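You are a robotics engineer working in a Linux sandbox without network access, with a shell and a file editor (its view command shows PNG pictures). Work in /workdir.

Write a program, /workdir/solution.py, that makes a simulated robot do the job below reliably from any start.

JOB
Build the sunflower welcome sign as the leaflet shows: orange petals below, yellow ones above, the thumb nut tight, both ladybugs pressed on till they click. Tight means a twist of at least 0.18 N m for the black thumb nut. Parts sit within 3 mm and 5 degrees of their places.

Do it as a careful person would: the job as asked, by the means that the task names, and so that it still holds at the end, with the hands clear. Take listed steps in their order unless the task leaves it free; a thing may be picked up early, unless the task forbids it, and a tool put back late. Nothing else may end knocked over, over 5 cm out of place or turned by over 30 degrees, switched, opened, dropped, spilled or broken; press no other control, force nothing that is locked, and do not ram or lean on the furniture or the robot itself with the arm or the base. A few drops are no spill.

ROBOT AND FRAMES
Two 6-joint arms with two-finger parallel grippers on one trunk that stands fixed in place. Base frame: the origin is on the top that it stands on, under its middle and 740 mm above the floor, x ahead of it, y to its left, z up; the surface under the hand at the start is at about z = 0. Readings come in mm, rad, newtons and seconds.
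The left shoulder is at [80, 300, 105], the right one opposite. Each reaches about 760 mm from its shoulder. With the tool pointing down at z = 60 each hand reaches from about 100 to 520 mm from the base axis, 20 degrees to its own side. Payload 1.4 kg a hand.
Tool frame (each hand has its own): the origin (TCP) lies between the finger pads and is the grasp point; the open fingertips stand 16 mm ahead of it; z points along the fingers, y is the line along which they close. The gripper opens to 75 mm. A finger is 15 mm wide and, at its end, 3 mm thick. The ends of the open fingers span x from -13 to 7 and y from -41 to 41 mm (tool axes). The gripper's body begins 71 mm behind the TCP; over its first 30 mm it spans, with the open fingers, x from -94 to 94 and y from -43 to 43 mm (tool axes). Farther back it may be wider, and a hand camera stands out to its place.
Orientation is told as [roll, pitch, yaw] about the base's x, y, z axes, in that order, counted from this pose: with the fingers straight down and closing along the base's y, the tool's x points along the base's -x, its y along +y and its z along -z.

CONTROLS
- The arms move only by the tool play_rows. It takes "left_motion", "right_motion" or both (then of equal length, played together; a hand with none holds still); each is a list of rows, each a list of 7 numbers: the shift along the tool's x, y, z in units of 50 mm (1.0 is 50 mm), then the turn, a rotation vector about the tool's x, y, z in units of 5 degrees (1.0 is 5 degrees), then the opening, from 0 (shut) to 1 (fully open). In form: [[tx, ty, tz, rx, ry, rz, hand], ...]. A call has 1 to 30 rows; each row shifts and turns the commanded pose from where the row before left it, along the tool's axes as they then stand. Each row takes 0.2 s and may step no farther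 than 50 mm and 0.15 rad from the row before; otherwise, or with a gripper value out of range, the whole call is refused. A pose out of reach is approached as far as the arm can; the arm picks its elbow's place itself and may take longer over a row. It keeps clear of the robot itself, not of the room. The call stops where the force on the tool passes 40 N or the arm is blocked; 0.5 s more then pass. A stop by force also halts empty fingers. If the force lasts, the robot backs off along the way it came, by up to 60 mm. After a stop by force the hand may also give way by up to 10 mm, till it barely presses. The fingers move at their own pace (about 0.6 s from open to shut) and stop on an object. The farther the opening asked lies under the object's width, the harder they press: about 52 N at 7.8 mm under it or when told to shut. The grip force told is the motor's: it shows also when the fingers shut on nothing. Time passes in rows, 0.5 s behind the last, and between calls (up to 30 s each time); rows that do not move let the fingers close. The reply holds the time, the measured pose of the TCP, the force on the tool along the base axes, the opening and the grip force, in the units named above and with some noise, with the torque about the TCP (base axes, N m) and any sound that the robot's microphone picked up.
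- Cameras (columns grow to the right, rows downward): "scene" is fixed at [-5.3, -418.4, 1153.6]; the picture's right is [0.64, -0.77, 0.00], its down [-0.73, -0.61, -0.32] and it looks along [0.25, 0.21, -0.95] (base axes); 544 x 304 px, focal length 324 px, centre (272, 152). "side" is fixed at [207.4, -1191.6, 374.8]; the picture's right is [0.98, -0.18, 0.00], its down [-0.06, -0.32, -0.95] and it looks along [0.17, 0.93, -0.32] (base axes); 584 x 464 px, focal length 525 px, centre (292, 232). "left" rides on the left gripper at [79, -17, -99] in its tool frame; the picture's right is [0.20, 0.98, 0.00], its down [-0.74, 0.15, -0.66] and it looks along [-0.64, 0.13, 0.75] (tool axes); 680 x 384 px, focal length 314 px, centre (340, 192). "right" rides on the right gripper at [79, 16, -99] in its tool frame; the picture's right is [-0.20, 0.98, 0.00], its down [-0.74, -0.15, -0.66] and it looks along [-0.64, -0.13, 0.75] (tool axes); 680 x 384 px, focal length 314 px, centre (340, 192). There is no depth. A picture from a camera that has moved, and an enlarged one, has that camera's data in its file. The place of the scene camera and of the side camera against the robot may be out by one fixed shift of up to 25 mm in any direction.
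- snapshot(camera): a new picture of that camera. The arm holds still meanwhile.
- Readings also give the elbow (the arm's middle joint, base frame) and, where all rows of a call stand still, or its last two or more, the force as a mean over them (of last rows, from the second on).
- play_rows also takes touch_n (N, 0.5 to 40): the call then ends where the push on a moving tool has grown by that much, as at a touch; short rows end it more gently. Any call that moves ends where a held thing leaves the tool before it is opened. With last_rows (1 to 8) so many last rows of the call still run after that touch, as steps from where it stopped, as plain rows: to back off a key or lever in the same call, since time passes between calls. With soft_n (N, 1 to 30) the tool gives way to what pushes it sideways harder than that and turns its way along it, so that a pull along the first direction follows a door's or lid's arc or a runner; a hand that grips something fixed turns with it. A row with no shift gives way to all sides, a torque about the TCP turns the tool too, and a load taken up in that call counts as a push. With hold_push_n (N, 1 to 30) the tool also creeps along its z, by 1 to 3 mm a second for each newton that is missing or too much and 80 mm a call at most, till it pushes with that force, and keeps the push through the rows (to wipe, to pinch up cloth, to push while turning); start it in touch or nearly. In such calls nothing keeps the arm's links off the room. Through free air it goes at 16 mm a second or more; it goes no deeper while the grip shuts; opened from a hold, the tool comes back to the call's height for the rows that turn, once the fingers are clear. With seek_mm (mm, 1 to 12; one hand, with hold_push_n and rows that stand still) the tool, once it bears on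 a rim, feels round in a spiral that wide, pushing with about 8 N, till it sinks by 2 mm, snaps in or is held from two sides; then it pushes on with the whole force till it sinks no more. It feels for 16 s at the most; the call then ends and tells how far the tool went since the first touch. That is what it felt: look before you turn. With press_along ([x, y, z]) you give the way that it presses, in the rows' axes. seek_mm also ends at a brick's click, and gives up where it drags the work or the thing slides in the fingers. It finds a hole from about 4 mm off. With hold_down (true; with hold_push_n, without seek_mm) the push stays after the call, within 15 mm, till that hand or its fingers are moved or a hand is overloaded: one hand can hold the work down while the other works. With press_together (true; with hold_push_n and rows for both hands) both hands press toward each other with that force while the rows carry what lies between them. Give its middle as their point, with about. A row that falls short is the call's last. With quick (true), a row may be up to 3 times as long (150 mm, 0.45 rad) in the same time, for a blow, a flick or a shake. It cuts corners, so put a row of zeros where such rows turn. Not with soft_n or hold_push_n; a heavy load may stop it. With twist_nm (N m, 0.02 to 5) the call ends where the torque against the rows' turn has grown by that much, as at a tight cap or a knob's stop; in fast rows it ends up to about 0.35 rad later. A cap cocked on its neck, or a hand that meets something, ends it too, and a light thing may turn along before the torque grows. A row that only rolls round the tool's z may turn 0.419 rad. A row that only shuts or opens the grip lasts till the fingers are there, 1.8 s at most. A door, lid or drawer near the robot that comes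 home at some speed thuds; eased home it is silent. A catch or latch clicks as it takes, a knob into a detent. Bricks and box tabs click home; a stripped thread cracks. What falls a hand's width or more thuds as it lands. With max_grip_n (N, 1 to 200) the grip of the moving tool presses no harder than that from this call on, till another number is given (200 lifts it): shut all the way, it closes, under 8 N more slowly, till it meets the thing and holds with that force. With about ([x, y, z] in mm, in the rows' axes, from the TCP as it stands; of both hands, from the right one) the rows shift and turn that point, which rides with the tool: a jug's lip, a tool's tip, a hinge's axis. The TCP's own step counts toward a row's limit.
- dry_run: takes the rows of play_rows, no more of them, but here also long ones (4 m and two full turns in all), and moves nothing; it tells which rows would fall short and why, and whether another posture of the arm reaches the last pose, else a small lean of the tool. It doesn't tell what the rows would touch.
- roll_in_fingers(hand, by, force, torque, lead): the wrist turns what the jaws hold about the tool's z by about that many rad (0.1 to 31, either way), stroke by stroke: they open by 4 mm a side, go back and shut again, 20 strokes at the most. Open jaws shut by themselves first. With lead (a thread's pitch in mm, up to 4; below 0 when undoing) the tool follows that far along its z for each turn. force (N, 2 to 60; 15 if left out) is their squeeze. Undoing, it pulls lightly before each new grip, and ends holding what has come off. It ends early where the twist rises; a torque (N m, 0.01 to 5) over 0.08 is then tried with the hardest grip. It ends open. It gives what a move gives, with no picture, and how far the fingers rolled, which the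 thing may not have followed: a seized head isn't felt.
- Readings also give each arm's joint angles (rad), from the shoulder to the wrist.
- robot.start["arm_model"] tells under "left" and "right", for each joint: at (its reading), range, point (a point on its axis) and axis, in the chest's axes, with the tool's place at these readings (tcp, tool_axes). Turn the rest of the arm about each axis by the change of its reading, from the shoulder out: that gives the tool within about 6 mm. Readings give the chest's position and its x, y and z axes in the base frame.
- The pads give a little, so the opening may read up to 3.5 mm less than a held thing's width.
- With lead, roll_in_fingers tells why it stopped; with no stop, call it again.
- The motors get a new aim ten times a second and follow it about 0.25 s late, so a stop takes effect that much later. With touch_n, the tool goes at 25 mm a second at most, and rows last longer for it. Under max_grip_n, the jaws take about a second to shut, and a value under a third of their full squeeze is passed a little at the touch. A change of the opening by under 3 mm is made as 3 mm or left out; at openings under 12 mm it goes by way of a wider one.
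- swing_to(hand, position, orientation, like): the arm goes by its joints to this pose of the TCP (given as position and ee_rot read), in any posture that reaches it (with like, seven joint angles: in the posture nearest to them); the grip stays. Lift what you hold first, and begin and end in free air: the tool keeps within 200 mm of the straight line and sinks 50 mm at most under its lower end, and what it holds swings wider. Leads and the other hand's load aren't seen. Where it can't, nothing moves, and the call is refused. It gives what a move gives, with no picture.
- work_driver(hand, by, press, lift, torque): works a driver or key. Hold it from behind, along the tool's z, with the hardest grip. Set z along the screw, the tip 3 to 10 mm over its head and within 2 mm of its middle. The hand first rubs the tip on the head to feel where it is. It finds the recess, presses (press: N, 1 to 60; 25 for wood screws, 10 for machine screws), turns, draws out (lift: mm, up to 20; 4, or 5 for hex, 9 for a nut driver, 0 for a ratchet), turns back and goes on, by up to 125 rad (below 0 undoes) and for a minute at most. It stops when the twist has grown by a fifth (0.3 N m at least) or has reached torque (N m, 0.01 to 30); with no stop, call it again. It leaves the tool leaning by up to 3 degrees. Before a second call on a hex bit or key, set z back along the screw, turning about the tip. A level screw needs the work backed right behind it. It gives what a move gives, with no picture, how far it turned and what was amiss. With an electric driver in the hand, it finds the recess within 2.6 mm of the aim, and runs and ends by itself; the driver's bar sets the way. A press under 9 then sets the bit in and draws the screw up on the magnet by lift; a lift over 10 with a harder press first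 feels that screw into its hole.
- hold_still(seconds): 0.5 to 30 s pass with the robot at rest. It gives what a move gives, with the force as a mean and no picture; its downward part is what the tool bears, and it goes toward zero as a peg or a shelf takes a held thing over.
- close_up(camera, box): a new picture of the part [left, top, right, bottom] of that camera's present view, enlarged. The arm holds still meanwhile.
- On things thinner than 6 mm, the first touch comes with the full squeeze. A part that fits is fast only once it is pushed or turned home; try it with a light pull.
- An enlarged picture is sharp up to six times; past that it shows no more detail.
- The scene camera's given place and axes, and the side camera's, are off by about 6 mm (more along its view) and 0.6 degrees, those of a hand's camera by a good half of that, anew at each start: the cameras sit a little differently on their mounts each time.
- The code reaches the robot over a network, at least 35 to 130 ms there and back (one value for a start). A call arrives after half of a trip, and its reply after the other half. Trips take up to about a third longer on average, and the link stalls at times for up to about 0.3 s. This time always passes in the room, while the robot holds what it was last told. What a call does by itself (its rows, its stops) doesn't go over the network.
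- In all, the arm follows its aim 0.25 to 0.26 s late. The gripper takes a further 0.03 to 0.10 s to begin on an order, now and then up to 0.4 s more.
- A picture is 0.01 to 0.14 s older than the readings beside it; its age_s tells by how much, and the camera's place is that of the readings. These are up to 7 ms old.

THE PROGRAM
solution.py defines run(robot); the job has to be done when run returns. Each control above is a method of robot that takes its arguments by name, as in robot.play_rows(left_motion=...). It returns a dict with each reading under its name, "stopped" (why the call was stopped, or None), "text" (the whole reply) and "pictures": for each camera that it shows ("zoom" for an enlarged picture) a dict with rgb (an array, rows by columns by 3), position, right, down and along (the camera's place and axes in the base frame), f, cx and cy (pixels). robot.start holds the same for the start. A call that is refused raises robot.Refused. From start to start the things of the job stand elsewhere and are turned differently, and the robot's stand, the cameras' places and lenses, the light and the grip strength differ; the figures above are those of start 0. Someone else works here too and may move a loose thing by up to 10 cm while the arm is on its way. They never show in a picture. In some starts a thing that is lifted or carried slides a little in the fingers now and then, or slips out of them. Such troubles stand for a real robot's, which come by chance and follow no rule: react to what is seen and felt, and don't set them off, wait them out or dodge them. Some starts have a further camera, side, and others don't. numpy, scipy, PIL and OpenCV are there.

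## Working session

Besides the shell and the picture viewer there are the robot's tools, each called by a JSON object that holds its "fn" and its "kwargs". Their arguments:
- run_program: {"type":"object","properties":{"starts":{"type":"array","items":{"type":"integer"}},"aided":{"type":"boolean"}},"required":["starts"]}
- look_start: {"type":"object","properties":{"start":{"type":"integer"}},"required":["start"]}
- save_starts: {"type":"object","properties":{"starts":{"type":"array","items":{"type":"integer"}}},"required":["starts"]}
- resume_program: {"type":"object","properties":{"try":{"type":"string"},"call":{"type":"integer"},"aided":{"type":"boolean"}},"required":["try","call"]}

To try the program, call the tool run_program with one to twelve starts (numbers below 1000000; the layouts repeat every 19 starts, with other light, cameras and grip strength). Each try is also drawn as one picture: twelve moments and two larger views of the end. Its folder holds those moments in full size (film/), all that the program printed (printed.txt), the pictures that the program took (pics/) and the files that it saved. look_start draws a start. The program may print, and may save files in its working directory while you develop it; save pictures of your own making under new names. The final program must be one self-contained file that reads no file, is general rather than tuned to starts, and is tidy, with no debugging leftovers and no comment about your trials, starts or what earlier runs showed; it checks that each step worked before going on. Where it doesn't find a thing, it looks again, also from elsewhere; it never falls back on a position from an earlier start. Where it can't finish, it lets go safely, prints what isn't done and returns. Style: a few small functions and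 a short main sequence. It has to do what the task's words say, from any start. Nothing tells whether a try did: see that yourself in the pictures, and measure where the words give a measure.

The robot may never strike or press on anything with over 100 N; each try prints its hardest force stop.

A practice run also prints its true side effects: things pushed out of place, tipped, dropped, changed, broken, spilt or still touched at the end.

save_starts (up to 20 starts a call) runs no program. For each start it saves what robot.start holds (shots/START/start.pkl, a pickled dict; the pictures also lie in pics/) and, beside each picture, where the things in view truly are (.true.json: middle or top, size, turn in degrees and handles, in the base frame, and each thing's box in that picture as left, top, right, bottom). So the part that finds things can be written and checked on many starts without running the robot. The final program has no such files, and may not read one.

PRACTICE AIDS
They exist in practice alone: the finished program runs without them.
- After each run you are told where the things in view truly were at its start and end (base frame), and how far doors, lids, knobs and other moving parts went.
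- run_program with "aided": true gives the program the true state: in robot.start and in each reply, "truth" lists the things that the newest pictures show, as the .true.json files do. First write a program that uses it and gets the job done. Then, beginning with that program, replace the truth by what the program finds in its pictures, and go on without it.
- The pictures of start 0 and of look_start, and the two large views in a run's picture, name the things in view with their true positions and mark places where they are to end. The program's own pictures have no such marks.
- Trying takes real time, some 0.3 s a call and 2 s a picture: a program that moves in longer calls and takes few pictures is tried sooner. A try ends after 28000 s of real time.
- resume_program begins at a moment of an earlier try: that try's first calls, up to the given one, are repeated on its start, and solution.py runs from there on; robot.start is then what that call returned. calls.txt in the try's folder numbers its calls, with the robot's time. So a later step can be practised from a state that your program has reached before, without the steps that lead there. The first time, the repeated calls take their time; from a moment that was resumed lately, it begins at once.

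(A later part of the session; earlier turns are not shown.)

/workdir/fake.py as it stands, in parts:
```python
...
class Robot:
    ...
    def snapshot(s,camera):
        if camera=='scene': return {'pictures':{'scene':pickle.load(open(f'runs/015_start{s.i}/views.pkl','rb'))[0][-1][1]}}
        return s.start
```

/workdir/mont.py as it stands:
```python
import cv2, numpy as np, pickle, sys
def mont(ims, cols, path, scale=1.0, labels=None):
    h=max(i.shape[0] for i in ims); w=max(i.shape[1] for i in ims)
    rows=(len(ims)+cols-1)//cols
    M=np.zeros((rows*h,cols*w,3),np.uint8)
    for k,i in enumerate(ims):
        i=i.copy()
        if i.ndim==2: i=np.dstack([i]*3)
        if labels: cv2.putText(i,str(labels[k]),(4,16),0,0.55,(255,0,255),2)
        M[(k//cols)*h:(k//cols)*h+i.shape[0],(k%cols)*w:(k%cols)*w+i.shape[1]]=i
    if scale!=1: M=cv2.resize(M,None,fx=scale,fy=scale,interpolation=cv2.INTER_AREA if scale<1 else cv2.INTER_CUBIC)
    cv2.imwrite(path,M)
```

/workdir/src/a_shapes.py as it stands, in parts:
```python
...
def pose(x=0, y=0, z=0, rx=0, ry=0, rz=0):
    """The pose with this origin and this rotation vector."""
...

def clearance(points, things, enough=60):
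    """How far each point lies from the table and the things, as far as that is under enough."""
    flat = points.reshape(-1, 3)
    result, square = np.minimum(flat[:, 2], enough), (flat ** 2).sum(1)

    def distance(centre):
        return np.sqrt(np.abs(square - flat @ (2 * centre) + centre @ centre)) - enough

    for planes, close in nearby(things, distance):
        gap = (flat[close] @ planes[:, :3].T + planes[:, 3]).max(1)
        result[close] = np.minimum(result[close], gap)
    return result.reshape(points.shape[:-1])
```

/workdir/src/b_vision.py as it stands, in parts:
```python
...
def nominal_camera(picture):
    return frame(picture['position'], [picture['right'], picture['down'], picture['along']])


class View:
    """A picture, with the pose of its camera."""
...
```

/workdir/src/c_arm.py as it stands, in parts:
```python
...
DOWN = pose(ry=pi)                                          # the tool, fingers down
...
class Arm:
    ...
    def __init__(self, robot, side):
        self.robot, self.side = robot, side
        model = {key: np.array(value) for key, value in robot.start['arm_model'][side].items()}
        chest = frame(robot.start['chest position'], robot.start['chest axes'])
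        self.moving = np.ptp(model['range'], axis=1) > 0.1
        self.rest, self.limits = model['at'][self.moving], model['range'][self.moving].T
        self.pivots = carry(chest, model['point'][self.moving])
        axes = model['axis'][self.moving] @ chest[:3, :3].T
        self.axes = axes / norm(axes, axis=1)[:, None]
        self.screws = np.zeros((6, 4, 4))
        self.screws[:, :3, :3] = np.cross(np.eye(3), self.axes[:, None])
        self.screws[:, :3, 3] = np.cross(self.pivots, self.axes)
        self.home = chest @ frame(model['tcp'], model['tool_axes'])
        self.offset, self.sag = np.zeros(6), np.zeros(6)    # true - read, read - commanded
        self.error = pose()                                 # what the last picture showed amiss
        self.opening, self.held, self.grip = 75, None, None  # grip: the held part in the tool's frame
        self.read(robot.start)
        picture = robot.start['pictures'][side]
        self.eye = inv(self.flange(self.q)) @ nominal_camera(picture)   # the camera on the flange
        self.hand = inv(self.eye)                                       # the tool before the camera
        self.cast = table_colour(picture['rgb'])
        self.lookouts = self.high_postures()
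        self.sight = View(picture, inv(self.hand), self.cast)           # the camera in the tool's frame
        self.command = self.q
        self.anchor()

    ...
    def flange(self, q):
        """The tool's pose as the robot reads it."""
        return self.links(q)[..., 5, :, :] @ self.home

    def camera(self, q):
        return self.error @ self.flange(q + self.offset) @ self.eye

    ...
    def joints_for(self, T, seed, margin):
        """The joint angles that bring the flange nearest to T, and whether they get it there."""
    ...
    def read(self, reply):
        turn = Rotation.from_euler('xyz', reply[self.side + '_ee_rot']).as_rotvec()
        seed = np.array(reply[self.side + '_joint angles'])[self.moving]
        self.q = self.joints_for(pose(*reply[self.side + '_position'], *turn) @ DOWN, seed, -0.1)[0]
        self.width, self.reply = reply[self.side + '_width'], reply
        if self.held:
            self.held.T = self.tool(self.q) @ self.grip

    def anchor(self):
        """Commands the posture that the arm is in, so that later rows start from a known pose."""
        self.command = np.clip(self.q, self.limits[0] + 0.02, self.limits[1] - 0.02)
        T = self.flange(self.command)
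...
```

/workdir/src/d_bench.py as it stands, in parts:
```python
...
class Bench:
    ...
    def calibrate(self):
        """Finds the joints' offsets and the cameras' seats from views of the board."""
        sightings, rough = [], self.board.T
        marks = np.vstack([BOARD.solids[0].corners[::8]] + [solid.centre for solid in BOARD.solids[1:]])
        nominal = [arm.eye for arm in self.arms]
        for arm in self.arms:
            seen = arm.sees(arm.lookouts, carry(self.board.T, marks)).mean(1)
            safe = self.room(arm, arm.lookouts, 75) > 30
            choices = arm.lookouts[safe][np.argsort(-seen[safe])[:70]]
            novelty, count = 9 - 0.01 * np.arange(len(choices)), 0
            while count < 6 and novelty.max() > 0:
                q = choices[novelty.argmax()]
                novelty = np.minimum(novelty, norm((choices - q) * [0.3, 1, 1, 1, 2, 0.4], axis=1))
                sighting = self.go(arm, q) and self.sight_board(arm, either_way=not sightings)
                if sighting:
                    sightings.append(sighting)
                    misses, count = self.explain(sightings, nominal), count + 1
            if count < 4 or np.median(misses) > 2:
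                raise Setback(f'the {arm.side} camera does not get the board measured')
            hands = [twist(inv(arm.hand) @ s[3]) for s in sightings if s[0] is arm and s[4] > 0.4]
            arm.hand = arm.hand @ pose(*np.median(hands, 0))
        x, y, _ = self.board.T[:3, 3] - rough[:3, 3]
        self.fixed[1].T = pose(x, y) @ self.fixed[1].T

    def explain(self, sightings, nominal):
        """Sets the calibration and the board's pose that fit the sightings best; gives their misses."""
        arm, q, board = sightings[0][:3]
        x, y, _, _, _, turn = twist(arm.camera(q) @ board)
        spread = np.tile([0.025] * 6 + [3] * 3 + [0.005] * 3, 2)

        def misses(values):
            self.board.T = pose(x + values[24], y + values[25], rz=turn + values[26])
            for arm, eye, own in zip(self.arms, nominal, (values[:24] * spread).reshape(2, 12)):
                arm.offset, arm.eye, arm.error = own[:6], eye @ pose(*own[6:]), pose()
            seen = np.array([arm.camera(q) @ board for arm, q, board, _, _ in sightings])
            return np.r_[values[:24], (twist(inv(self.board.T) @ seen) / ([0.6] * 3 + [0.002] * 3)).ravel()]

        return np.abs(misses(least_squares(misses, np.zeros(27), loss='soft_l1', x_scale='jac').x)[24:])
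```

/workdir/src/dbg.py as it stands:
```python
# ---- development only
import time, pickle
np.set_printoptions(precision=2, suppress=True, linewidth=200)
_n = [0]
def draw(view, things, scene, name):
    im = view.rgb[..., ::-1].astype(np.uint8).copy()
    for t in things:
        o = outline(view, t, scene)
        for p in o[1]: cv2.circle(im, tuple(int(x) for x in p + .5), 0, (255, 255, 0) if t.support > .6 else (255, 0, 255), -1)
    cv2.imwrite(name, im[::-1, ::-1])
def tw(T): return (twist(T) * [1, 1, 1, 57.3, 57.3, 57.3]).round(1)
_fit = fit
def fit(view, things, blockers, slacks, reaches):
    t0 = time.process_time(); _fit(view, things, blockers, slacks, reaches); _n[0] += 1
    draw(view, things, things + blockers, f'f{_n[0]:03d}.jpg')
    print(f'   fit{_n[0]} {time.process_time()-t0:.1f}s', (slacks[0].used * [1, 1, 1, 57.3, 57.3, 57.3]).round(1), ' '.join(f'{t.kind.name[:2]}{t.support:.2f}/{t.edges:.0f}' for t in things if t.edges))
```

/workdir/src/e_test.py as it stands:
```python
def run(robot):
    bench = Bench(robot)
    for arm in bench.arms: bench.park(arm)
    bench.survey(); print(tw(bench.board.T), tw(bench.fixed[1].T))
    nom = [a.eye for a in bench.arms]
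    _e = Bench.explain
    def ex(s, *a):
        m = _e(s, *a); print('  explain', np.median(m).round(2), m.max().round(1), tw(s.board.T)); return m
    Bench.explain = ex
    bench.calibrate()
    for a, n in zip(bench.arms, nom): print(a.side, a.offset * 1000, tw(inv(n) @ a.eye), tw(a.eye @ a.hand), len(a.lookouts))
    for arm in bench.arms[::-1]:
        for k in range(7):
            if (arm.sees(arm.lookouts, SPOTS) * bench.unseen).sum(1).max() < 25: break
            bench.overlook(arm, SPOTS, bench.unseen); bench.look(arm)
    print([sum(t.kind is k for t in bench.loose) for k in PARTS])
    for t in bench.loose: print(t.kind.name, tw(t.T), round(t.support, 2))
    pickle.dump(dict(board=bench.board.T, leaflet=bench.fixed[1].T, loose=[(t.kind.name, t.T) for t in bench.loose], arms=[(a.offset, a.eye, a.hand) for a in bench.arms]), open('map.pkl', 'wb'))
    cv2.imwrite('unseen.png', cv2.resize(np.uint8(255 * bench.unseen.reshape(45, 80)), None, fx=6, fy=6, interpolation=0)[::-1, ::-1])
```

View /workdir/start0/pics/000_scene.png

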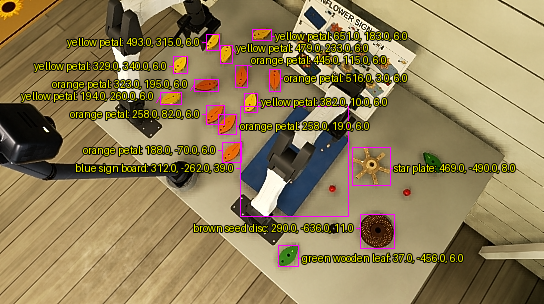

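View /workdir/start0/pics/000_right.png

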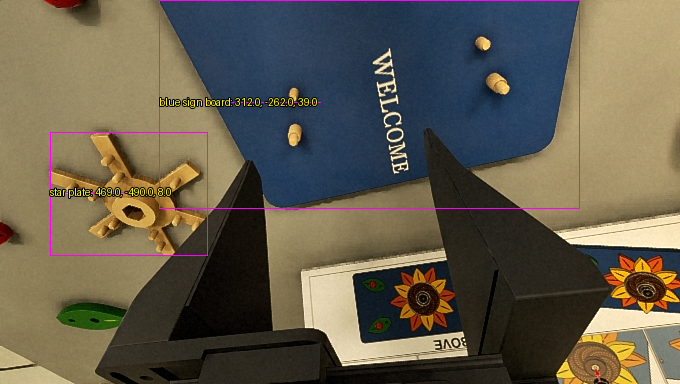

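```bash
cd /workdir && sed -i 's/def clearance(points, things, enough=60)/def clearance(points, things, enough=90)/' src/a_shapes.py && cat > mk.sh <<'E'
#!/bin/bash
cd /workdir
cat src/a_shapes.py <(echo; echo) src/b_vision.py <(echo; echo) src/c_arm.py <(echo; echo) src/d_bench.py $( [ -f src/e_job.py ] && echo "src/blank src/e_job.py") "$@" > solution.py
python -c "import ast;ast.parse(open('solution.py').read())"
E
printf '\n\n' > src/blank; chmod +x mk.sh; ./mk.sh src/dbg.py src/e_test.py; wc -l solution.py
```

```text
861 solution.py
```

{"fn": "run_program", "kwargs": {"starts": [0,5,3]}}

```text
start 0: the program crashed; ended at 13 s after 8 calls; force stops 0; side effects: none; picture: runs/016_start0/film.png
truly, at the start (base frame, mm): blue sign board middle [312.0, -262.0, 39.0], turned 2.0 degrees; orange petal middle [258.0, 19.0, 6.0], turned 0.0 degrees; orange petal middle [258.0, 82.0, 6.0], turned 1.0 degrees; orange petal middle [323.0, 195.0, 6.0], turned 144.0 degrees; orange petal middle [188.0, -70.0, 6.0], turned -1.0 degrees; orange petal middle [516.0, 3.0, 6.0], turned -141.0 degrees; orange petal middle [445.0, 115.0, 6.0], turned 34.0 degrees; star plate middle [469.0, -490.0, 8.0], turned -100.0 degrees; yellow petal middle [329.0, 340.0, 6.0], turned 11.0 degrees; yellow petal middle [194.0, 260.0, 6.0], turned 157.0 degrees; yellow petal middle [382.0, 10.0, 6.0], turned 23.0 degrees; yellow petal middle [479.0, 233.0, 6.0], turned -154.0 degrees; yellow petal middle [493.0, 315.0, 6.0], turned 6.0 degrees; yellow petal middle [651.0, 183.0, 6.0], turned -28.0 degrees; brown seed disc middle [290.0, -636.0, 11.0], turned -89.0 degrees; green wooden leaf middle [37.0, -456.0, 6.0], turned -6.0 degrees
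truly, at the end (base frame, mm): blue sign board middle [312.0, -262.0, 39.0], turned 2.0 degrees; orange petal middle [258.0, 19.0, 6.0], turned 0.0 degrees; orange petal middle [258.0, 82.0, 6.0], turned 1.0 degrees; orange petal middle [323.0, 195.0, 6.0], turned 144.0 degrees; orange petal middle [188.0, -70.0, 6.0], turned -1.0 degrees; orange petal middle [516.0, 3.0, 6.0], turned -141.0 degrees; orange petal middle [445.0, 115.0, 6.0], turned 34.0 degrees; star plate middle [469.0, -490.0, 8.0], turned -100.0 degrees; yellow petal middle [329.0, 340.0, 6.0], turned 11.0 degrees; yellow petal middle [194.0, 260.0, 6.0], turned 157.0 degrees; yellow petal middle [382.0, 10.0, 6.0], turned 23.0 degrees; yellow petal middle [479.0, 233.0, 6.0], turned -154.0 degrees; yellow petal middle [493.0, 315.0, 6.0], turned 6.0 degrees; yellow petal middle [651.0, 183.0, 6.0], turned -28.0 degrees; brown seed disc middle [290.0, -636.0, 11.0], turned -89.0 degrees; green wooden leaf middle [37.0, -456.0, 6.0], turned -6.0 degrees
[ 334.1 -245.1    0.     0.     0.     0. ] [ 625.  -151.     0.     0.     0.    -1.7]
Traceback (most recent call last):
  File "solution.py", line 852, in run
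    bench.calibrate()
    ~~~~~~~~~~~~~~~^^
  File "solution.py", line 800, in calibrate
    sighting = self.go(arm, q) and self.sight_board(arm, either_way=not sightings)
                                   ~~~~~~~~~~~~~~~~^^^^^^^^^^^^^^^^^^^^^^^^^^^^^^^
  File "solution.py", line 776, in sight_board
    view, gripper, tries = arm.view(), arm.gripper(), []
                           ~~~~~~~~^^
  File "solution.py", line 632, in view
    self.read(self.robot.snapshot(camera=self.side))
    ~~~~~~~~~^^^^^^^^^^^^^^^^^^^^^^^^^^^^^^^^^^^^^^^
  File "solution.py", line 563, in read
    turn = Rotation.from_euler('xyz', reply[self.side + '_ee_rot']).as_rotvec()
                                      ~~~~~^^^^^^^^^^^^^^^^^^^^^^^
KeyError: 'right_ee_rot'

start 5: the program crashed; ended at 15 s after 8 calls; force stops 0; side effects: none; picture: runs/016_start5/film.png
truly, at the start (base frame, mm): blue sign board middle [298.0, -323.0, 39.0], turned -87.0 degrees; orange petal middle [115.0, 32.0, 6.0], turned -137.0 degrees; orange petal middle [285.0, -11.0, 6.0], turned 4.0 degrees; orange petal middle [431.0, -90.0, 6.0], turned -12.0 degrees; orange petal middle [605.0, 34.0, 6.0], turned 119.0 degrees; orange petal middle [520.0, -246.0, 6.0], turned -137.0 degrees; orange petal middle [473.0, -7.0, 6.0], turned -12.0 degrees; star plate middle [409.0, -596.0, 8.0], turned -89.0 degrees; yellow petal middle [418.0, 267.0, 6.0], turned 177.0 degrees; yellow petal middle [264.0, 121.0, 6.0], turned -169.0 degrees; yellow petal middle [378.0, 63.0, 6.0], turned 0.0 degrees; yellow petal middle [135.0, 202.0, 6.0], turned 100.0 degrees; yellow petal middle [501.0, 152.0, 6.0], turned 58.0 degrees; yellow petal middle [399.0, 169.0, 6.0], turned -173.0 degrees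; brown seed disc middle [172.0, -594.0, 11.0], turned -78.0 degrees; green wooden leaf middle [415.0, -793.0, 6.0], turned 179.0 degrees
truly, at the end (base frame, mm): blue sign board middle [298.0, -323.0, 39.0], turned -87.0 degrees; orange petal middle [115.0, 32.0, 6.0], turned -137.0 degrees; orange petal middle [285.0, -11.0, 6.0], turned 4.0 degrees; orange petal middle [431.0, -90.0, 6.0], turned -12.0 degrees; orange petal middle [605.0, 34.0, 6.0], turned 119.0 degrees; orange petal middle [520.0, -246.0, 6.0], turned -137.0 degrees; orange petal middle [473.0, -7.0, 6.0], turned -12.0 degrees; star plate middle [409.0, -596.0, 8.0], turned -89.0 degrees; yellow petal middle [418.0, 267.0, 6.0], turned 177.0 degrees; yellow petal middle [264.0, 121.0, 6.0], turned -169.0 degrees; yellow petal middle [378.0, 63.0, 6.0], turned 0.0 degrees; yellow petal middle [135.0, 202.0, 6.0], turned 100.0 degrees; yellow petal middle [501.0, 152.0, 6.0], turned 58.0 degrees; yellow petal middle [399.0, 169.0, 6.0], turned -173.0 degrees; brown seed disc middle [172.0, -594.0, 11.0], turned -78.0 degrees; green wooden leaf middle [415.0, -793.0, 6.0], turned 179.0 degrees
[ 313.6 -324.2    0.     0.     0.    95. ] [ 605. -305.    0.    0.    0.   -0.]
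Traceback (most recent call last):
  File "solution.py", line 852, in run
    bench.calibrate()
    ~~~~~~~~~~~~~~~^^
  File "solution.py", line 800, in calibrate
    sighting = self.go(arm, q) and self.sight_board(arm, either_way=not sightings)
                                   ~~~~~~~~~~~~~~~~^^^^^^^^^^^^^^^^^^^^^^^^^^^^^^^
  File "solution.py", line 776, in sight_board
    view, gripper, tries = arm.view(), arm.gripper(), []
                           ~~~~~~~~^^
  File "solution.py", line 632, in view
    self.read(self.robot.snapshot(camera=self.side))
    ~~~~~~~~~^^^^^^^^^^^^^^^^^^^^^^^^^^^^^^^^^^^^^^^
  File "solution.py", line 563, in read
    turn = Rotation.from_euler('xyz', reply[self.side + '_ee_rot']).as_rotvec()
                                      ~~~~~^^^^^^^^^^^^^^^^^^^^^^^
KeyError: 'right_ee_rot'

start 3: the program crashed; ended at 14 s after 8 calls; force stops 0; side effects: none; picture: runs/016_start3/film.png
truly, at the start (base frame, mm): blue sign board middle [330.0, -120.0, 39.0], turned -90.0 degrees; orange petal middle [380.0, 119.0, 6.0], turned -4.0 degrees; orange petal middle [111.0, -68.0, 6.0], turned 83.0 degrees; orange petal middle [529.0, -148.0, 6.0], turned -60.0 degrees; orange petal middle [361.0, 200.0, 6.0], turned 12.0 degrees; orange petal middle [615.0, 263.0, 6.0], turned 109.0 degrees; orange petal middle [497.0, 129.0, 6.0], turned 17.0 degrees; star plate middle [419.0, -410.0, 8.0], turned -118.0 degrees; yellow petal middle [81.0, 118.0, 6.0], turned 159.0 degrees; yellow petal middle [353.0, 305.0, 6.0], turned -117.0 degrees; yellow petal middle [215.0, 259.0, 6.0], turned -26.0 degrees; yellow petal middle [231.0, 370.0, 6.0], turned -152.0 degrees; yellow petal middle [330.0, 459.0, 6.0], turned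 -69.0 degrees; yellow petal middle [481.0, 298.0, 6.0], turned 106.0 degrees; brown seed disc middle [218.0, -390.0, 11.0], turned 2.0 degrees; green wooden leaf middle [102.0, -459.0, 6.0], turned 72.0 degrees
truly, at the end (base frame, mm): blue sign board middle [330.0, -120.0, 39.0], turned -90.0 degrees; orange petal middle [380.0, 119.0, 6.0], turned -4.0 degrees; orange petal middle [111.0, -68.0, 6.0], turned 83.0 degrees; orange petal middle [529.0, -148.0, 6.0], turned -60.0 degrees; orange petal middle [361.0, 200.0, 6.0], turned 12.0 degrees; orange petal middle [615.0, 263.0, 6.0], turned 109.0 degrees; orange petal middle [497.0, 129.0, 6.0], turned 17.0 degrees; star plate middle [419.0, -410.0, 8.0], turned -118.0 degrees; yellow petal middle [81.0, 118.0, 6.0], turned 159.0 degrees; yellow petal middle [353.0, 305.0, 6.0], turned -117.0 degrees; yellow petal middle [215.0, 259.0, 6.0], turned -26.0 degrees; yellow petal middle [231.0, 370.0, 6.0], turned -152.0 degrees; yellow petal middle [330.0, 459.0, 6.0], turned -69.0 degrees; yellow petal middle [481.0, 298.0, 6.0], turned 106.0 degrees; brown seed disc middle [218.0, -390.0, 11.0], turned 2.0 degrees; green wooden leaf middle [102.0, -459.0, 6.0], turned 72.0 degrees
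[ 333.1 -112.7    0.     0.     0.    90. ] [600.  -88.    0.    0.    0.   -1.7]
Traceback (most recent call last):
  File "solution.py", line 852, in run
    bench.calibrate()
    ~~~~~~~~~~~~~~~^^
  File "solution.py", line 800, in calibrate
    sighting = self.go(arm, q) and self.sight_board(arm, either_way=not sightings)
                                   ~~~~~~~~~~~~~~~~^^^^^^^^^^^^^^^^^^^^^^^^^^^^^^^
  File "solution.py", line 776, in sight_board
    view, gripper, tries = arm.view(), arm.gripper(), []
                           ~~~~~~~~^^
  File "solution.py", line 632, in view
    self.read(self.robot.snapshot(camera=self.side))
    ~~~~~~~~~^^^^^^^^^^^^^^^^^^^^^^^^^^^^^^^^^^^^^^^
  File "solution.py", line 563, in read
    turn = Rotation.from_euler('xyz', reply[self.side + '_ee_rot']).as_rotvec()
                                      ~~~~~^^^^^^^^^^^^^^^^^^^^^^^
KeyError: 'right_ee_rot'
```

```bash
cd /workdir && python - <<'E'
import re
s=open('src/c_arm.py').read()
s=s.replace("""        self.eye = inv(self.flange(self.q)) @ nominal_camera(picture)   # the camera on the flange
        self.hand = inv(self.eye)                                       # the tool before the camera
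""","""        self.mount = inv(self.flange(self.q)) @ nominal_camera(picture)  # the camera on the flange as told
        self.eye, self.hand = self.mount, inv(self.mount)   # the same calibrated; the tool before the camera
""")
s=s.replace("""        self.sight = View(picture, inv(self.hand), self.cast)           # the camera in the tool's frame""",
"""        self.sight = View(picture, self.mount, self.cast)""")
s=s.replace("""        self.q = self.joints_for(pose(*reply[self.side + '_position'], *turn) @ DOWN, seed, -0.1)[0]
        self.width, self.reply = reply[self.side + '_width'], reply
        if self.held:
""","""        self.width, self.reply = reply[self.side + '_width'], reply
        self.follow(pose(*reply[self.side + '_position'], *turn) @ DOWN, seed)

    def follow(self, flange, seed):
        self.q = self.joints_for(flange, seed, -0.1)[0]
        if self.held:
""")
s=s.replace("""        self.error = pose()
        self.read(self.robot.snapshot(camera=self.side))
        return View(self.reply['pictures'][self.side], self.camera(self.q), self.cast)
""","""        picture = self.robot.snapshot(camera=self.side)['pictures'][self.side]
        self.error = pose()
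        self.follow(nominal_camera(picture) @ inv(self.mount), self.q)
        return View(picture, self.camera(self.q), self.cast)
""")
open('src/c_arm.py','w').write(s)
s=open('src/d_bench.py').read()
s=s.replace("        nominal = [arm.eye for arm in self.arms]\n","").replace("self.explain(sightings, nominal)","self.explain(sightings)").replace("def explain(self, sightings, nominal)","def explain(self, sightings)")
s=s.replace("""            for arm, eye, own in zip(self.arms, nominal, (values[:24] * spread).reshape(2, 12)):
                arm.offset, arm.eye, arm.error = own[:6], eye @ pose(*own[6:]), pose()""","""            for arm, own in zip(self.arms, (values[:24] * spread).reshape(2, 12)):
                arm.offset, arm.eye, arm.error = own[:6], arm.mount @ pose(*own[6:]), pose()""")
open('src/d_bench.py','w').write(s)
E
./mk.sh src/dbg.py src/e_test.py
```

```text
(no output)
```

{"fn": "run_program", "kwargs": {"starts": [0,5]}}

```text
start 0: the program ran to its end; ended at 178 s after 111 calls; force stops 0; side effects: none; picture: runs/017_start0/film.png
truly, at the start (base frame, mm): blue sign board middle [312.0, -262.0, 39.0], turned 2.0 degrees; orange petal middle [258.0, 19.0, 6.0], turned 0.0 degrees; orange petal middle [258.0, 82.0, 6.0], turned 1.0 degrees; orange petal middle [323.0, 195.0, 6.0], turned 144.0 degrees; orange petal middle [188.0, -70.0, 6.0], turned -1.0 degrees; orange petal middle [516.0, 3.0, 6.0], turned -141.0 degrees; orange petal middle [445.0, 115.0, 6.0], turned 34.0 degrees; star plate middle [469.0, -490.0, 8.0], turned -100.0 degrees; yellow petal middle [329.0, 340.0, 6.0], turned 11.0 degrees; yellow petal middle [194.0, 260.0, 6.0], turned 157.0 degrees; yellow petal middle [382.0, 10.0,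 6.0], turned 23.0 degrees; yellow petal middle [479.0, 233.0, 6.0], turned -154.0 degrees; yellow petal middle [493.0, 315.0, 6.0], turned 6.0 degrees; yellow petal middle [651.0, 183.0, 6.0], turned -28.0 degrees; brown seed disc middle [290.0, -636.0, 11.0], turned -89.0 degrees; green wooden leaf middle [37.0, -456.0, 6.0], turned -6.0 degrees
truly, at the end (base frame, mm): blue sign board middle [312.0, -262.0, 39.0], turned 2.0 degrees; orange petal middle [258.0, 19.0, 6.0], turned 0.0 degrees; orange petal middle [258.0, 82.0, 6.0], turned 1.0 degrees; orange petal middle [323.0, 195.0, 6.0], turned 144.0 degrees; orange petal middle [188.0, -70.0, 6.0], turned -1.0 degrees; orange petal middle [516.0, 3.0, 6.0], turned -141.0 degrees; orange petal middle [445.0, 115.0, 6.0], turned 34.0 degrees; star plate middle [469.0, -490.0, 8.0], turned -100.0 degrees; yellow petal middle [329.0, 340.0, 6.0], turned 11.0 degrees; yellow petal middle [194.0, 260.0, 6.0], turned 157.0 degrees; yellow petal middle [382.0, 10.0, 6.0], turned 23.0 degrees; yellow petal middle [479.0, 233.0, 6.0], turned -154.0 degrees; yellow petal middle [493.0, 315.0, 6.0], turned 6.0 degrees; yellow petal middle [651.0, 183.0, 6.0], turned -28.0 degrees; brown seed disc middle [290.0, -636.0, 11.0], turned -89.0 degrees; green wooden leaf middle [37.0, -456.0, 6.0], turned -6.0 degrees
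3] bo0.71/382
  explain 0.74 5.1 [ 307.7 -268.1    0.     0.     0.     0.8]
   fit32 0.0s [-3.1  1.4  2.2 -0.  -0.   0. ] gr0.42/676
   fit33 0.0s [ 4.5 -0.8 -2.5 -1.  -0.2  0.2] bo0.90/260
  explain 0.82 8.6 [ 307.5 -266.     0.     0.     0.     0.9]
right [-25.41  -1.52  11.35  12.5  -10.78   5.  ] [ 1.3  2.  -0.8 -0.1  0.   0. ] [ 0.1  0.7 -2.6  0.  -0.1 -0. ] 1396
left [ 15.45   5.15   9.58 -21.58   3.59  25.57] [ 1.2  3.2 -6.  -0.7 -0.1 -0.2] [-1.3  2.4 -4.2 -0.1 -0.7 -0. ] 1413
   fit34 0.1s [ 1.3 -0.2  0.6 -0.   0.7  0.1] bo0.75/1435
   fit35 0.1s [-0.2 -0.6 -2.   0.2 -0.1  0.1] bo0.92/210 or0.97/200 or0.96/142 ye0.94/255 ye0.80/147 ye0.98/149 ye0.96/92
   fit36 0.1s [ 1.3 -0.4  0.7 -0.2  0.5  0.1] bo0.79/1298 la0.86/48
   fit37 0.1s [ 0.5  0.2  0.7 -0.   0.7  0.1] bo0.76/1509
   fit38 0.1s [ 0.4 -0.1  0.8 -0.   0.7  0.2] bo0.74/1503
   fit39 0.1s [ 0.4 -0.2  0.8 -0.   0.7  0.2] bo0.81/1499
   fit40 0.1s [ 0.4 -0.2  0.7 -0.   0.7  0.2] bo0.78/1494
   fit41 0.1s [ 1.   0.1  3.6 -0.2  0.1  0.1] se0.96/307 le0.92/174 la0.96/71 th0.56/45
   fit42 0.1s [-0.2 -1.1  1.1  0.3  0.2 -0. ] bo0.74/366 or0.92/137 or0.98/150 or0.96/241 th0.11/111
   fit43 0.1s [ 0.5  0.2 -0.1 -0.1  0.  -0.1] bo0.89/1565 st0.49/572 la0.79/63 th0.93/87
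   fit44 0.1s [ 0.1  0.2  0.9  0.1  0.  -0. ] or0.99/273 ye0.94/126
   fit45 0.0s [ 0.3  0.2  0.9 -0.3  0.1  0.1] le1.00/177
   fit46 0.1s [-0.5 -0.3 -0.3  0.4 -0.2 -0. ] bo0.91/278 or0.97/131 or0.93/162 or0.90/90 ye0.97/160 ye0.91/67
   fit47 0.2s [ 0.6  0.1 -0.3 -0.2  0.   0. ] bo0.88/1599 st0.49/573 la0.88/63 th0.99/84
[1, 0, 6, 5, 1, 2, 1]
orange petal [447.8 110.3   0.   -0.   -0.   32.5] 0.97
yellow petal [493.7 231.9  -0.    0.    0.   24.9] 0.8
yellow petal [499.8 310.4  -0.   -0.    0.    4.9] 0.98
seed disc [ 278.5 -640.8    0.    -0.    -0.     0. ] 0.96
ladybug [ 455.5 -651.8   -0.    -0.    -0.     0. ] 0.96
orange petal [330.7 193.    0.   -0.   -0.  142.3] 0.92
orange petal [ 516.7   -3.9    0.     0.    -0.  -142.4] 0.99
yellow petal [655.7 175.2  -0.    0.    0.  -30.4] 0.94
leaf [ 608.7 -669.2    0.    -0.     0.    74. ] 1.0
orange petal [259.   17.8   0.    0.   -0.   -1.3] 0.97
orange petal [187.  -69.9   0.    0.   -0.   -2.2] 0.93
orange petal [261.4  82.1  -0.    0.    0.   -0.8] 0.9
yellow petal [202.4 264.7  -0.    0.   -0.  153.6] 0.97
yellow petal [382.7   6.3  -0.    0.   -0.   22.2] 0.91
ladybug [ 302.3 -440.6    0.    -0.    -0.    -0. ] 0.88
thumb nut [ 191.3 -523.1    0.    -0.     0.    -0. ] 0.99

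start 5: the program crashed; ended at 313 s after 244 calls; force stops 0; side effects: none; picture: runs/017_start5/film.png
truly, at the start (base frame, mm): blue sign board middle [298.0, -323.0, 39.0], turned -87.0 degrees; orange petal middle [115.0, 32.0, 6.0], turned -137.0 degrees; orange petal middle [285.0, -11.0, 6.0], turned 4.0 degrees; orange petal middle [431.0, -90.0, 6.0], turned -12.0 degrees; orange petal middle [605.0, 34.0, 6.0], turned 119.0 degrees; orange petal middle [520.0, -246.0, 6.0], turned -137.0 degrees; orange petal middle [473.0, -7.0, 6.0], turned -12.0 degrees; star plate middle [409.0, -596.0, 8.0], turned -89.0 degrees; yellow petal middle [418.0, 267.0, 6.0], turned 177.0 degrees; yellow petal middle [264.0, 121.0, 6.0], turned -169.0 degrees; yellow petal middle [378.0, 63.0, 6.0], turned 0.0 degrees; yellow petal middle [135.0, 202.0, 6.0], turned 100.0 degrees; yellow petal middle [501.0, 152.0, 6.0], turned 58.0 degrees; yellow petal middle [399.0, 169.0, 6.0], turned -173.0 degrees; brown seed disc middle [172.0, -594.0, 11.0], turned -78.0 degrees; green wooden leaf middle [415.0, -793.0, 6.0], turned 179.0 degrees
truly, at the end (base frame, mm): blue sign board middle [298.0, -323.0, 39.0], turned -87.0 degrees; orange petal middle [115.0, 32.0, 6.0], turned -137.0 degrees; orange petal middle [285.0, -11.0, 6.0], turned 4.0 degrees; orange petal middle [431.0, -90.0, 6.0], turned -12.0 degrees; orange petal middle [605.0, 34.0, 6.0], turned 119.0 degrees; orange petal middle [520.0, -246.0, 6.0], turned -137.0 degrees; orange petal middle [473.0, -7.0, 6.0], turned -12.0 degrees; star plate middle [409.0, -596.0, 8.0], turned -89.0 degrees; yellow petal middle [418.0, 267.0, 6.0], turned 177.0 degrees; yellow petal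 middle [264.0, 121.0, 6.0], turned -169.0 degrees; yellow petal middle [378.0, 63.0, 6.0], turned 0.0 degrees; yellow petal middle [135.0, 202.0, 6.0], turned 100.0 degrees; yellow petal middle [501.0, 152.0, 6.0], turned 58.0 degrees; yellow petal middle [399.0, 169.0, 6.0], turned -173.0 degrees; brown seed disc middle [172.0, -594.0, 11.0], turned -78.0 degrees; green wooden leaf middle [415.0, -793.0, 6.0], turned 179.0 degrees
0.0s [-3.3  2.3  2.7  0.  -0.1 -0. ] gr0.74/673
   fit129 0.1s [ 8.7  0.8 12.4  0.1 -1.6  0.8] bo0.48/1477
   fit130 0.0s [-3.2  2.2  2.7  0.  -0.1 -0. ] gr0.59/665
   fit131 0.1s [ 2.7 16.5 -5.5  2.   1.3  2.6] bo0.70/535
   fit132 0.0s [-3.3  2.3  2.7  0.  -0.1 -0. ] gr0.62/664
   fit133 0.1s [ 6.9  7.6  4.5  0.3 -0.5  0.8] bo0.61/534
   fit134 0.0s [-3.3  2.3  2.6 -0.  -0.  -0. ] gr0.55/674
   fit135 0.2s [ 8.9  6.8  5.9  0.6 -0.8  1.1] bo0.59/1157
   fit136 0.0s [-3.3  2.3  3.  -0.  -0.1 -0. ] gr0.43/664
   fit137 0.1s [11.4 16.7 -4.5  1.6 -0.4  2.9] bo0.38/844
   fit138 0.0s [-3.3  2.3  2.7 -0.  -0.1 -0. ] gr0.63/664
   fit139 0.0s [ 4.6  5.  -4.4  0.8  0.1  1.3] bo0.62/370
   fit140 0.0s [-3.1  2.3  2.6  0.  -0.1  0. ] gr0.64/674
   fit141 0.1s [ 2.6 11.9  0.5  0.6  0.   1.3] bo0.48/898
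   fit142 0.0s [-3.3  2.3  2.8 -0.  -0.1 -0. ] gr0.62/663
   fit143 0.1s [ 5.7 27.9 -4.3  2.5 -0.5  1.6] bo0.50/582
   fit144 0.0s [-3.2  2.3  2.9  0.  -0.1 -0. ] gr0.59/663
   fit145 0.1s [ 2.9 11.1  1.6  0.3 -0.3  0.9] bo0.63/639
   fit146 0.0s [-3.2  2.3  2.6 -0.  -0.1 -0. ] gr0.50/665
   fit147 0.1s [ 1.3  2.6  0.4  0.1 -0.1  0.5] bo0.80/601
  explain 0.68 8.9 [ 295.2 -325.5    0.     0.     0.   -87.2]
   fit148 0.0s [-3.3  2.3  2.8 -0.  -0.1 -0. ] gr0.71/664
   fit149 0.1s [ 1.7  1.8  4.5 -0.1 -0.5  0.7] bo0.57/1113
   fit150 0.0s [-3.3  2.3  2.9 -0.  -0.1 -0. ] gr0.63/664
   fit151 0.1s [-0.2  2.5  1.8 -0.2 -0.2  0.7] bo0.72/873
  explain 0.76 8.9 [ 295.4 -324.1    0.     0.     0.   -86.8]
   fit152 0.0s [-3.3  2.3  2.7 -0.  -0.1 -0. ] gr0.68/664
   fit153 0.1s [23.1  0.8  5.7  0.3 -1.   0.1] bo0.47/452
   fit154 0.0s [-3.3  2.3  2.8  0.  -0.1 -0. ] gr0.66/664
   fit155 0.1s [18.5 -1.6  9.9 -0.1 -1.7  0.3] bo0.44/973
   fit156 0.0s [-3.2  2.2  2.5  0.  -0.1 -0. ] gr0.72/674
   fit157 0.1s [18.9 -5.6  9.2 -0.8 -1.4  0.2] bo0.53/1208
   fit158 0.0s [-3.3  2.3  2.8 -0.  -0.1 -0. ] gr0.57/664
   fit159 0.1s [-0.1  6.6  1.3  0.2 -0.2  0.8] bo0.65/786
Traceback (most recent call last):
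  File "solution.py", line 855, in run
    bench.calibrate()
    ~~~~~~~~~~~~~~~^^
  File "solution.py", line 808, in calibrate
    raise Setback(f'the {arm.side} camera does not get the board measured')
<run_path>.Setback: the left camera does not get the board measured
```

```bash
cd /workdir && head -60 runs/017_start0/printed.txt; head -50 runs/017_start5/printed.txt | grep -v gr0; python - <<'E'
from mont import mont; import cv2
d='runs/017_start5/'
n=[129,131,135,137,141,143,149,155,157]
mont([cv2.imread(d+f'f{k:03d}.jpg') for k in n],3,'tmp/m.png',0.9,n)
E
```

```text
[ 334.  -245.1    0.     0.     0.     0. ] [ 625.  -151.     0.     0.     0.    -1.7]
   fit1 0.0s [ 1.6 -0.3 -0.7 -0.   0.   0. ] gr0.66/705
   fit2 0.1s [-19.3 -14.4   4.   -0.3  -1.2   2.3] bo0.86/1376
   fit3 0.1s [-7.4 -7.2 12.2  7.1 -8.9 -7.4] bo0.39/1334
  explain 0.01 0.1 [ 308.3 -258.8    0.     0.     0.     2.3]
   fit4 0.0s [ 1.7 -0.3 -0.8  0.   0.1  0. ] gr0.56/706
   fit5 0.1s [ 1.4 -1.7 -3.4  0.4 -0.   0.5] bo0.89/699
  explain 0.05 2.2 [ 306.3 -260.9    0.     0.     0.     2.4]
   fit6 0.0s [ 1.6 -0.4 -0.5  0.   0.  -0. ] gr0.62/704
   fit7 0.1s [-1.8  0.5  2.3  0.1 -0.  -0.2] bo0.82/1104
  explain 0.53 3.8 [ 307.4 -261.     0.     0.     0.     2.6]
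   fit8 0.0s [ 1.6 -0.4 -0.5 -0.   0.   0. ] gr0.67/705
   fit9 0.1s [ 0.8  0.4  1.9 -0.7 -0.7  0.2] bo0.75/996
  explain 0.75 5.4 [ 307.3 -259.6    0.     0.     0.     2.9]
   fit10 0.0s [ 1.6 -0.3 -0.5  0.  -0.   0. ] gr0.65/704
   fit11 0.1s [-0.2 -0.9 -1.   0.4  0.3 -0.5] bo0.71/1173
  explain 0.81 5.5 [ 306.9 -260.3    0.     0.     0.     2.8]
   fit12 0.0s [ 1.6 -0.4 -0.5  0.1  0.1 -0. ] gr0.50/705
   fit13 0.1s [ 1.2 -0.  -0.1 -0.2 -0.3  0.1] bo0.96/612
  explain 0.89 5.1 [ 306.5 -260.     0.     0.     0.     2.6]
   fit14 0.0s [-1.8  1.5  3.5 -0.1  0.   0. ] gr0.38/665
   fit15 0.1s [ 4.  -5.2 -5.1  0.4  0.3 -2.3] bo0.81/1108
  explain 0.65 4.9 [ 307.9 -269.4    0.     0.     0.     0.3]
   fit16 0.0s [-1.9  1.4  3.5 -0.1  0.   0. ] gr0.48/665
   fit17 0.1s [-1.6  3.9 -3.2 -0.3 -0.2 -0.4] bo0.61/714
   fit18 0.0s [-1.9  1.4  3.7 -0.   0.   0. ] gr0.35/664
   fit19 0.1s [-1.3 -1.5 -3.   0.5 -0.5  0.2] bo0.66/606
   fit20 0.0s [-2.8  1.5  2.6 -0.  -0.   0. ] gr0.45/667
   fit21 0.1s [ 5.2  4.8 -3.   0.6 -0.6  0.4] bo0.70/775
   fit22 0.0s [-1.9  1.4  3.6 -0.1  0.   0.1] gr0.45/665
   fit23 0.1s [ 0.7  3.8 -1.9  0.1 -0.4  0.2] bo0.68/817
   fit24 0.0s [-1.9  1.5  3.6 -0.1  0.   0.1] gr0.72/665
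   fit25 0.1s [ 2.1  0.6  0.5  0.2  0.2 -0. ] bo0.77/1108
  explain 0.51 5.1 [ 307.8 -268.7    0.     0.     0.     0.7]
   fit26 0.0s [-1.8  1.5  3.4 -0.1  0.   0. ] gr0.60/666
   fit27 0.0s [-4.6  1.5 -2.3 -0.   0.2 -0.5] bo0.91/716
  explain 0.64 5.1 [ 307.2 -264.8    0.     0.     0.     1.5]
   fit28 0.0s [-1.8  1.4  3.3 -0.1  0.   0.1] gr0.34/669
   fit29 0.1s [-3.2  0.8  0.7  0.  -0.  -0.4] bo0.74/949
  explain 0.75 5.0 [ 307.2 -264.7    0.     0.     0.     1.5]
   fit30 0.0s [-1.8  1.4  3.3 -0.  -0.   0. ] gr0.35/667
   fit31 0.1s [ 8.7  1.   0.8  0.  -0.2 -0.3] bo0.71/382
  explain 0.74 5.1 [ 307.7 -268.1    0.     0.     0.     0.8]
   fit32 0.0s [-3.1  1.4  2.2 -0.  -0.   0. ] gr0.42/676
   fit33 0.0s [ 4.5 -0.8 -2.5 -1.  -0.2  0.2] bo0.90/260
  explain 0.82 8.6 [ 307.5 -266.     0.     0.     0.     0.9]
right [-25.41  -1.52  11.35  12.5  -10.78   5.  ] [ 1.3  2.  -0.8 -0.1  0.   0. ] [ 0.1  0.7 -2.6  0.  -0.1 -0. ] 1396
left [ 15.45   5.15   9.58 -21.58   3.59  25.57] [ 1.2  3.2 -6.  -0.7 -0.1 -0.2] [-1.3  2.4 -4.2 -0.1 -0.7 -0. ] 1413
   fit34 0.1s [ 1.3 -0.2  0.6 -0.   0.7  0.1] bo0.75/1435
   fit35 0.1s [-0.2 -0.6 -2.   0.2 -0.1  0.1] bo0.92/210 or0.97/200 or0.96/142 ye0.94/255 ye0.80/147 ye0.98/149 ye0.96/92
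   fit36 0.1s [ 1.3 -0.4  0.7 -0.2  0.5  0.1] bo0.79/1298 la0.86/48
   fit37 0.1s [ 0.5  0.2  0.7 -0.   0.7  0.1] bo0.76/1509
   fit38 0.1s [ 0.4 -0.1  0.8 -0.   0.7  0.2] bo0.74/1503
   fit39 0.1s [ 0.4 -0.2  0.8 -0.   0.7  0.2] bo0.81/1499
   fit40 0.1s [ 0.4 -0.2  0.7 -0.   0.7  0.2] bo0.78/1494
   fit41 0.1s [ 1.   0.1  3.6 -0.2  0.1  0.1] se0.96/307 le0.92/174 la0.96/71 th0.56/45
   fit42 0.1s [-0.2 -1.1  1.1  0.3  0.2 -0. ] bo0.74/366 or0.92/137 or0.98/150 or0.96/241 th0.11/111
   fit43 0.1s [ 0.5  0.2 -0.1 -0.1  0.  -0.1] bo0.89/1565 st0.49/572 la0.79/63 th0.93/87
   fit44 0.1s [ 0.1  0.2  0.9  0.1  0.  -0. ] or0.99/273 ye0.94/126
   fit45 0.0s [ 0.3  0.2  0.9 -0.3  0.1  0.1] le1.00/177
[ 313.6 -324.2    0.     0.     0.    95. ] [ 605. -305.    0.    0.    0.   -0.]
   fit2 0.1s [ 6.9 17.3  3.3  0.5 -0.1  0.7] bo0.53/1334
   fit3 0.1s [ -6.4 -17.3   3.6  -0.5   0.2   0.7] bo0.82/1095
  explain 0.01 0.1 [ 299.1 -319.9    0.     0.     0.   -84.5]
   fit5 0.1s [ 5.4 10.8 -5.1 -0.5  1.2  1.1] bo0.20/367
   fit7 0.0s [-0.3  4.1 -0.1  0.2  0.9 -0.3] bo0.81/819
  explain 0.09 2.3 [ 299.9 -323.1    0.     0.     0.   -85.6]
   fit9 0.1s [ 4.6  0.4 -1.7  0.2  0.  -0.3] bo0.54/1124
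   fit11 0.1s [-2.7 -2.2 -1.4 -0.8  0.1 -0.3] bo0.61/1259
   fit13 0.1s [ 1.2 -1.6 -1.5 -0.4  0.7 -0.2] bo0.73/1430
  explain 0.19 3.5 [ 298.7 -325.4    0.     0.     0.   -86.9]
   fit15 0.0s [-3.3  1.   1.2  0.3 -0.4  0.2] bo0.58/248
   fit17 0.1s [ 1.8 -0.3 -0.5 -0.2 -0.5 -0.1] bo0.77/1144
  explain 0.49 2.6 [ 298.2 -324.7    0.     0.     0.   -87. ]
   fit19 0.1s [ 0.8  1.7 -0.2  0.3 -0.4 -0.1] bo0.78/992
  explain 0.75 3.4 [ 298.  -324.4    0.     0.     0.   -87. ]
   fit21 0.0s [-3.5 -3.3 -1.8 -1.1  1.   0. ] bo0.98/329
  explain 0.91 8.9 [ 295.3 -324.5    0.     0.     0.   -86.9]
   fit23 0.1s [ 7.8 -7.1 13.6  1.1 -5.9 -2.3] bo0.29/1356
   fit25 0.1s [22.4  2.2  3.2  3.8  0.4  0.6] bo0.40/974
   fit27 0.1s [19.  -8.   9.   3.5  0.4 -0.5] bo0.40/555
   fit29 0.1s [  2.1 -10.7  37.9   0.3   0.3  -4.5] bo0.33/1081
   fit31 0.1s [10.1  2.6  8.3  2.  -1.5 -2.9] bo0.51/1232
   fit33 0.1s [ 18.9 -11.3  10.9   2.   -1.7  -3.1] bo0.46/993
   fit35 0.1s [21.8  3.   9.2  2.6 -1.2 -2.3] bo0.44/1103
   fit37 0.1s [19.3 -2.1 28.9  2.5 -1.8 -2.7] bo0.60/697
   fit39 0.0s [ 19.5   3.5 -18.6   4.5   3.5   1.9] bo0.50/333
   fit41 0.1s [19.  -8.5 17.   2.2 -2.  -2.9] bo0.55/1155
   fit43 0.1s [23.8  2.3 13.8  1.3 -1.8 -2.6] bo0.18/770
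```

View /workdir/tmp/m.png

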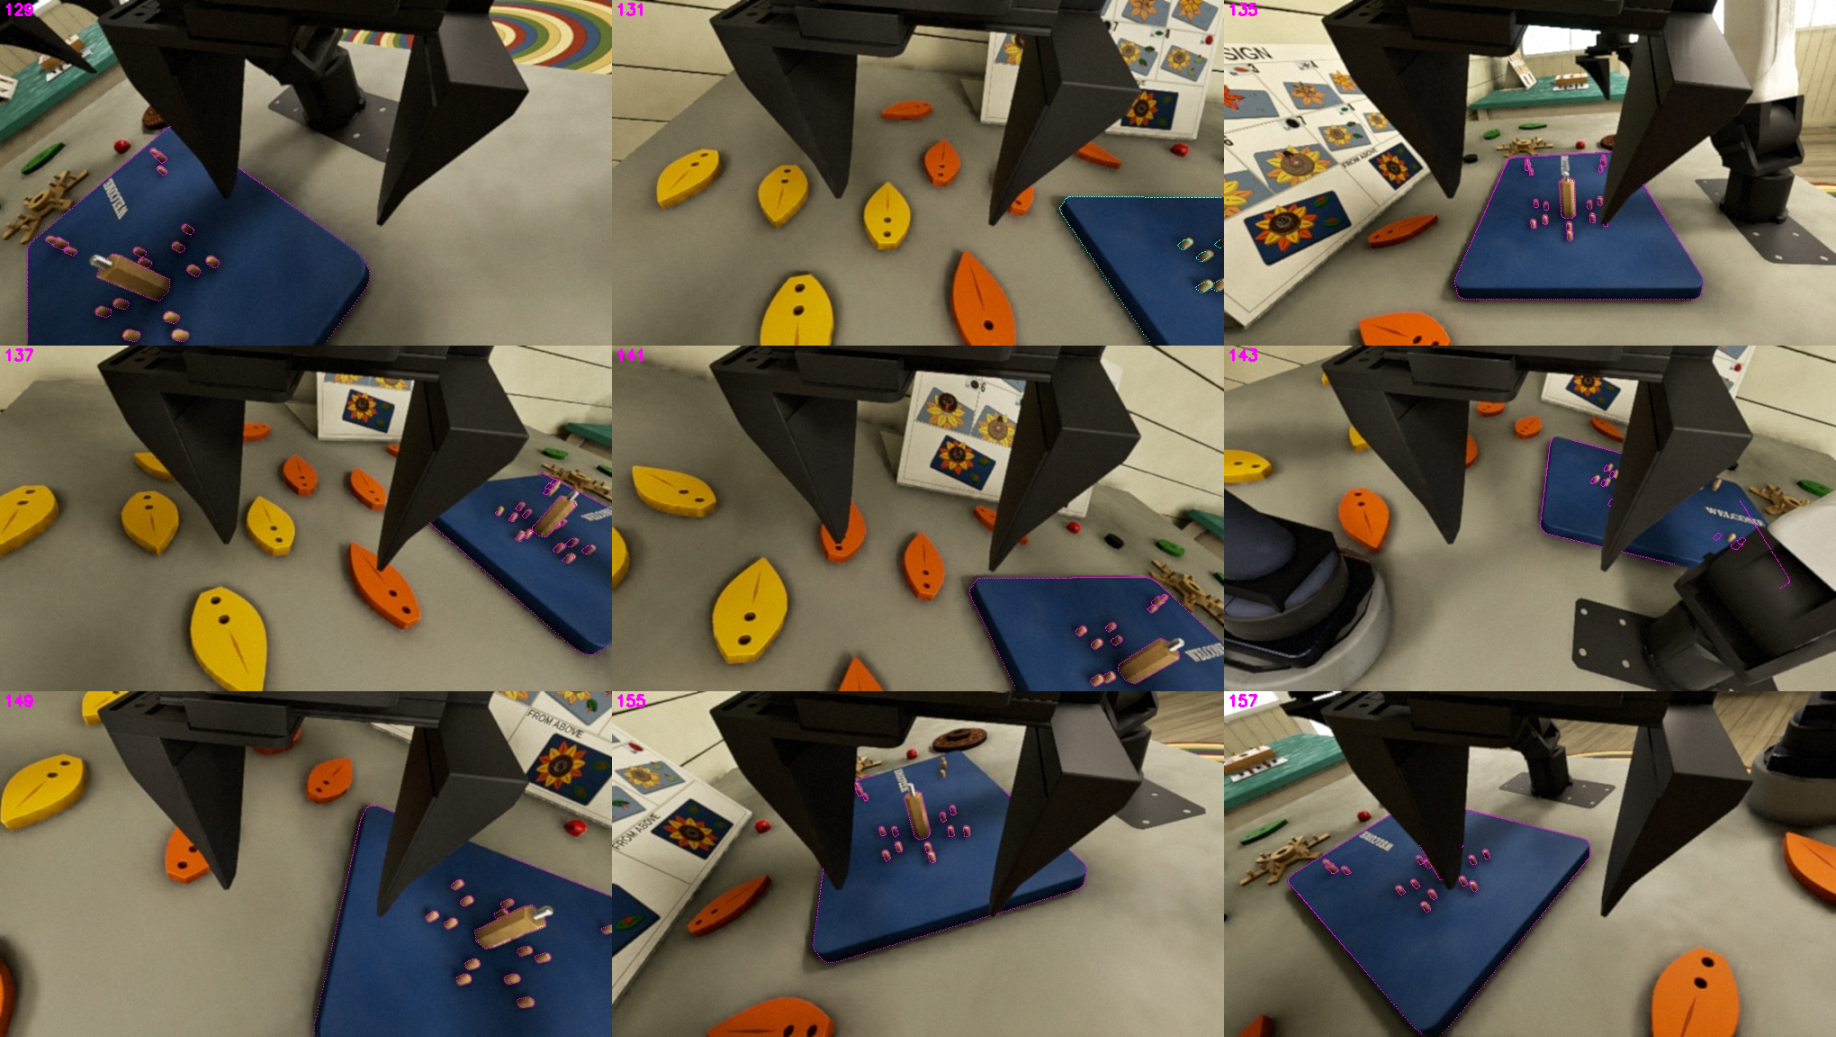

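```bash
cd /workdir && python - <<'E'
from mont import mont; import cv2
d='runs/017_start0/'
n=[43,41,18,20,24,32]
mont([cv2.imread(d+f'f{k:03d}.jpg') for k in n],2,'tmp/m.png',1.4,n)
E
ls runs/017_start0/pics | wc -l; cat t4.py | head -40
```

```text
70
import time,sys
exec(open('src/a_shapes.py').read()); exec(open('src/b_vision.py').read())
import pickle,json
from mont import mont
def draw(view,things,im=None,col=(255,255,0),sc=1,scene=None):
    im=cv2.resize(view.rgb[...,::-1].astype(np.uint8),None,fx=sc,fy=sc) if im is None else im
    for t in things:
        for p in outline(view,t,scene or [t])[1]: cv2.circle(im,tuple(int(x) for x in (p+.5)*sc),0,col,-1)
    return im
if __name__=='__main__':
  ims=[]
  for i in range(12):
    V,_=pickle.load(open(f'runs/015_start{i}/views.pkl','rb')); p=V[-1][1]; t0=time.time()
    v=View(p,nominal_camera(p),table_colour(p['rgb'])); shown=v.open_cells([],3000)
    b=find(v,BOARD,shown)[:1]; l=find(v,LEAFLET,shown)[:1]
    shown&=v.open_cells(b+l,3000)
    th=[t for k in PARTS for t in find(v,k,shown)]
    print(i,round(time.time()-t0,1),[(twist(t.T)[[0,1,5]]*[1,1,57.3]).round().tolist()+[round(t.support,2)] for t in b+l],[sum(t.kind is k for t in th) for k in PARTS])
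    ims.append(draw(v,b+l+th))
  mont(ims,3,'tmp/a.png',1.15)
```

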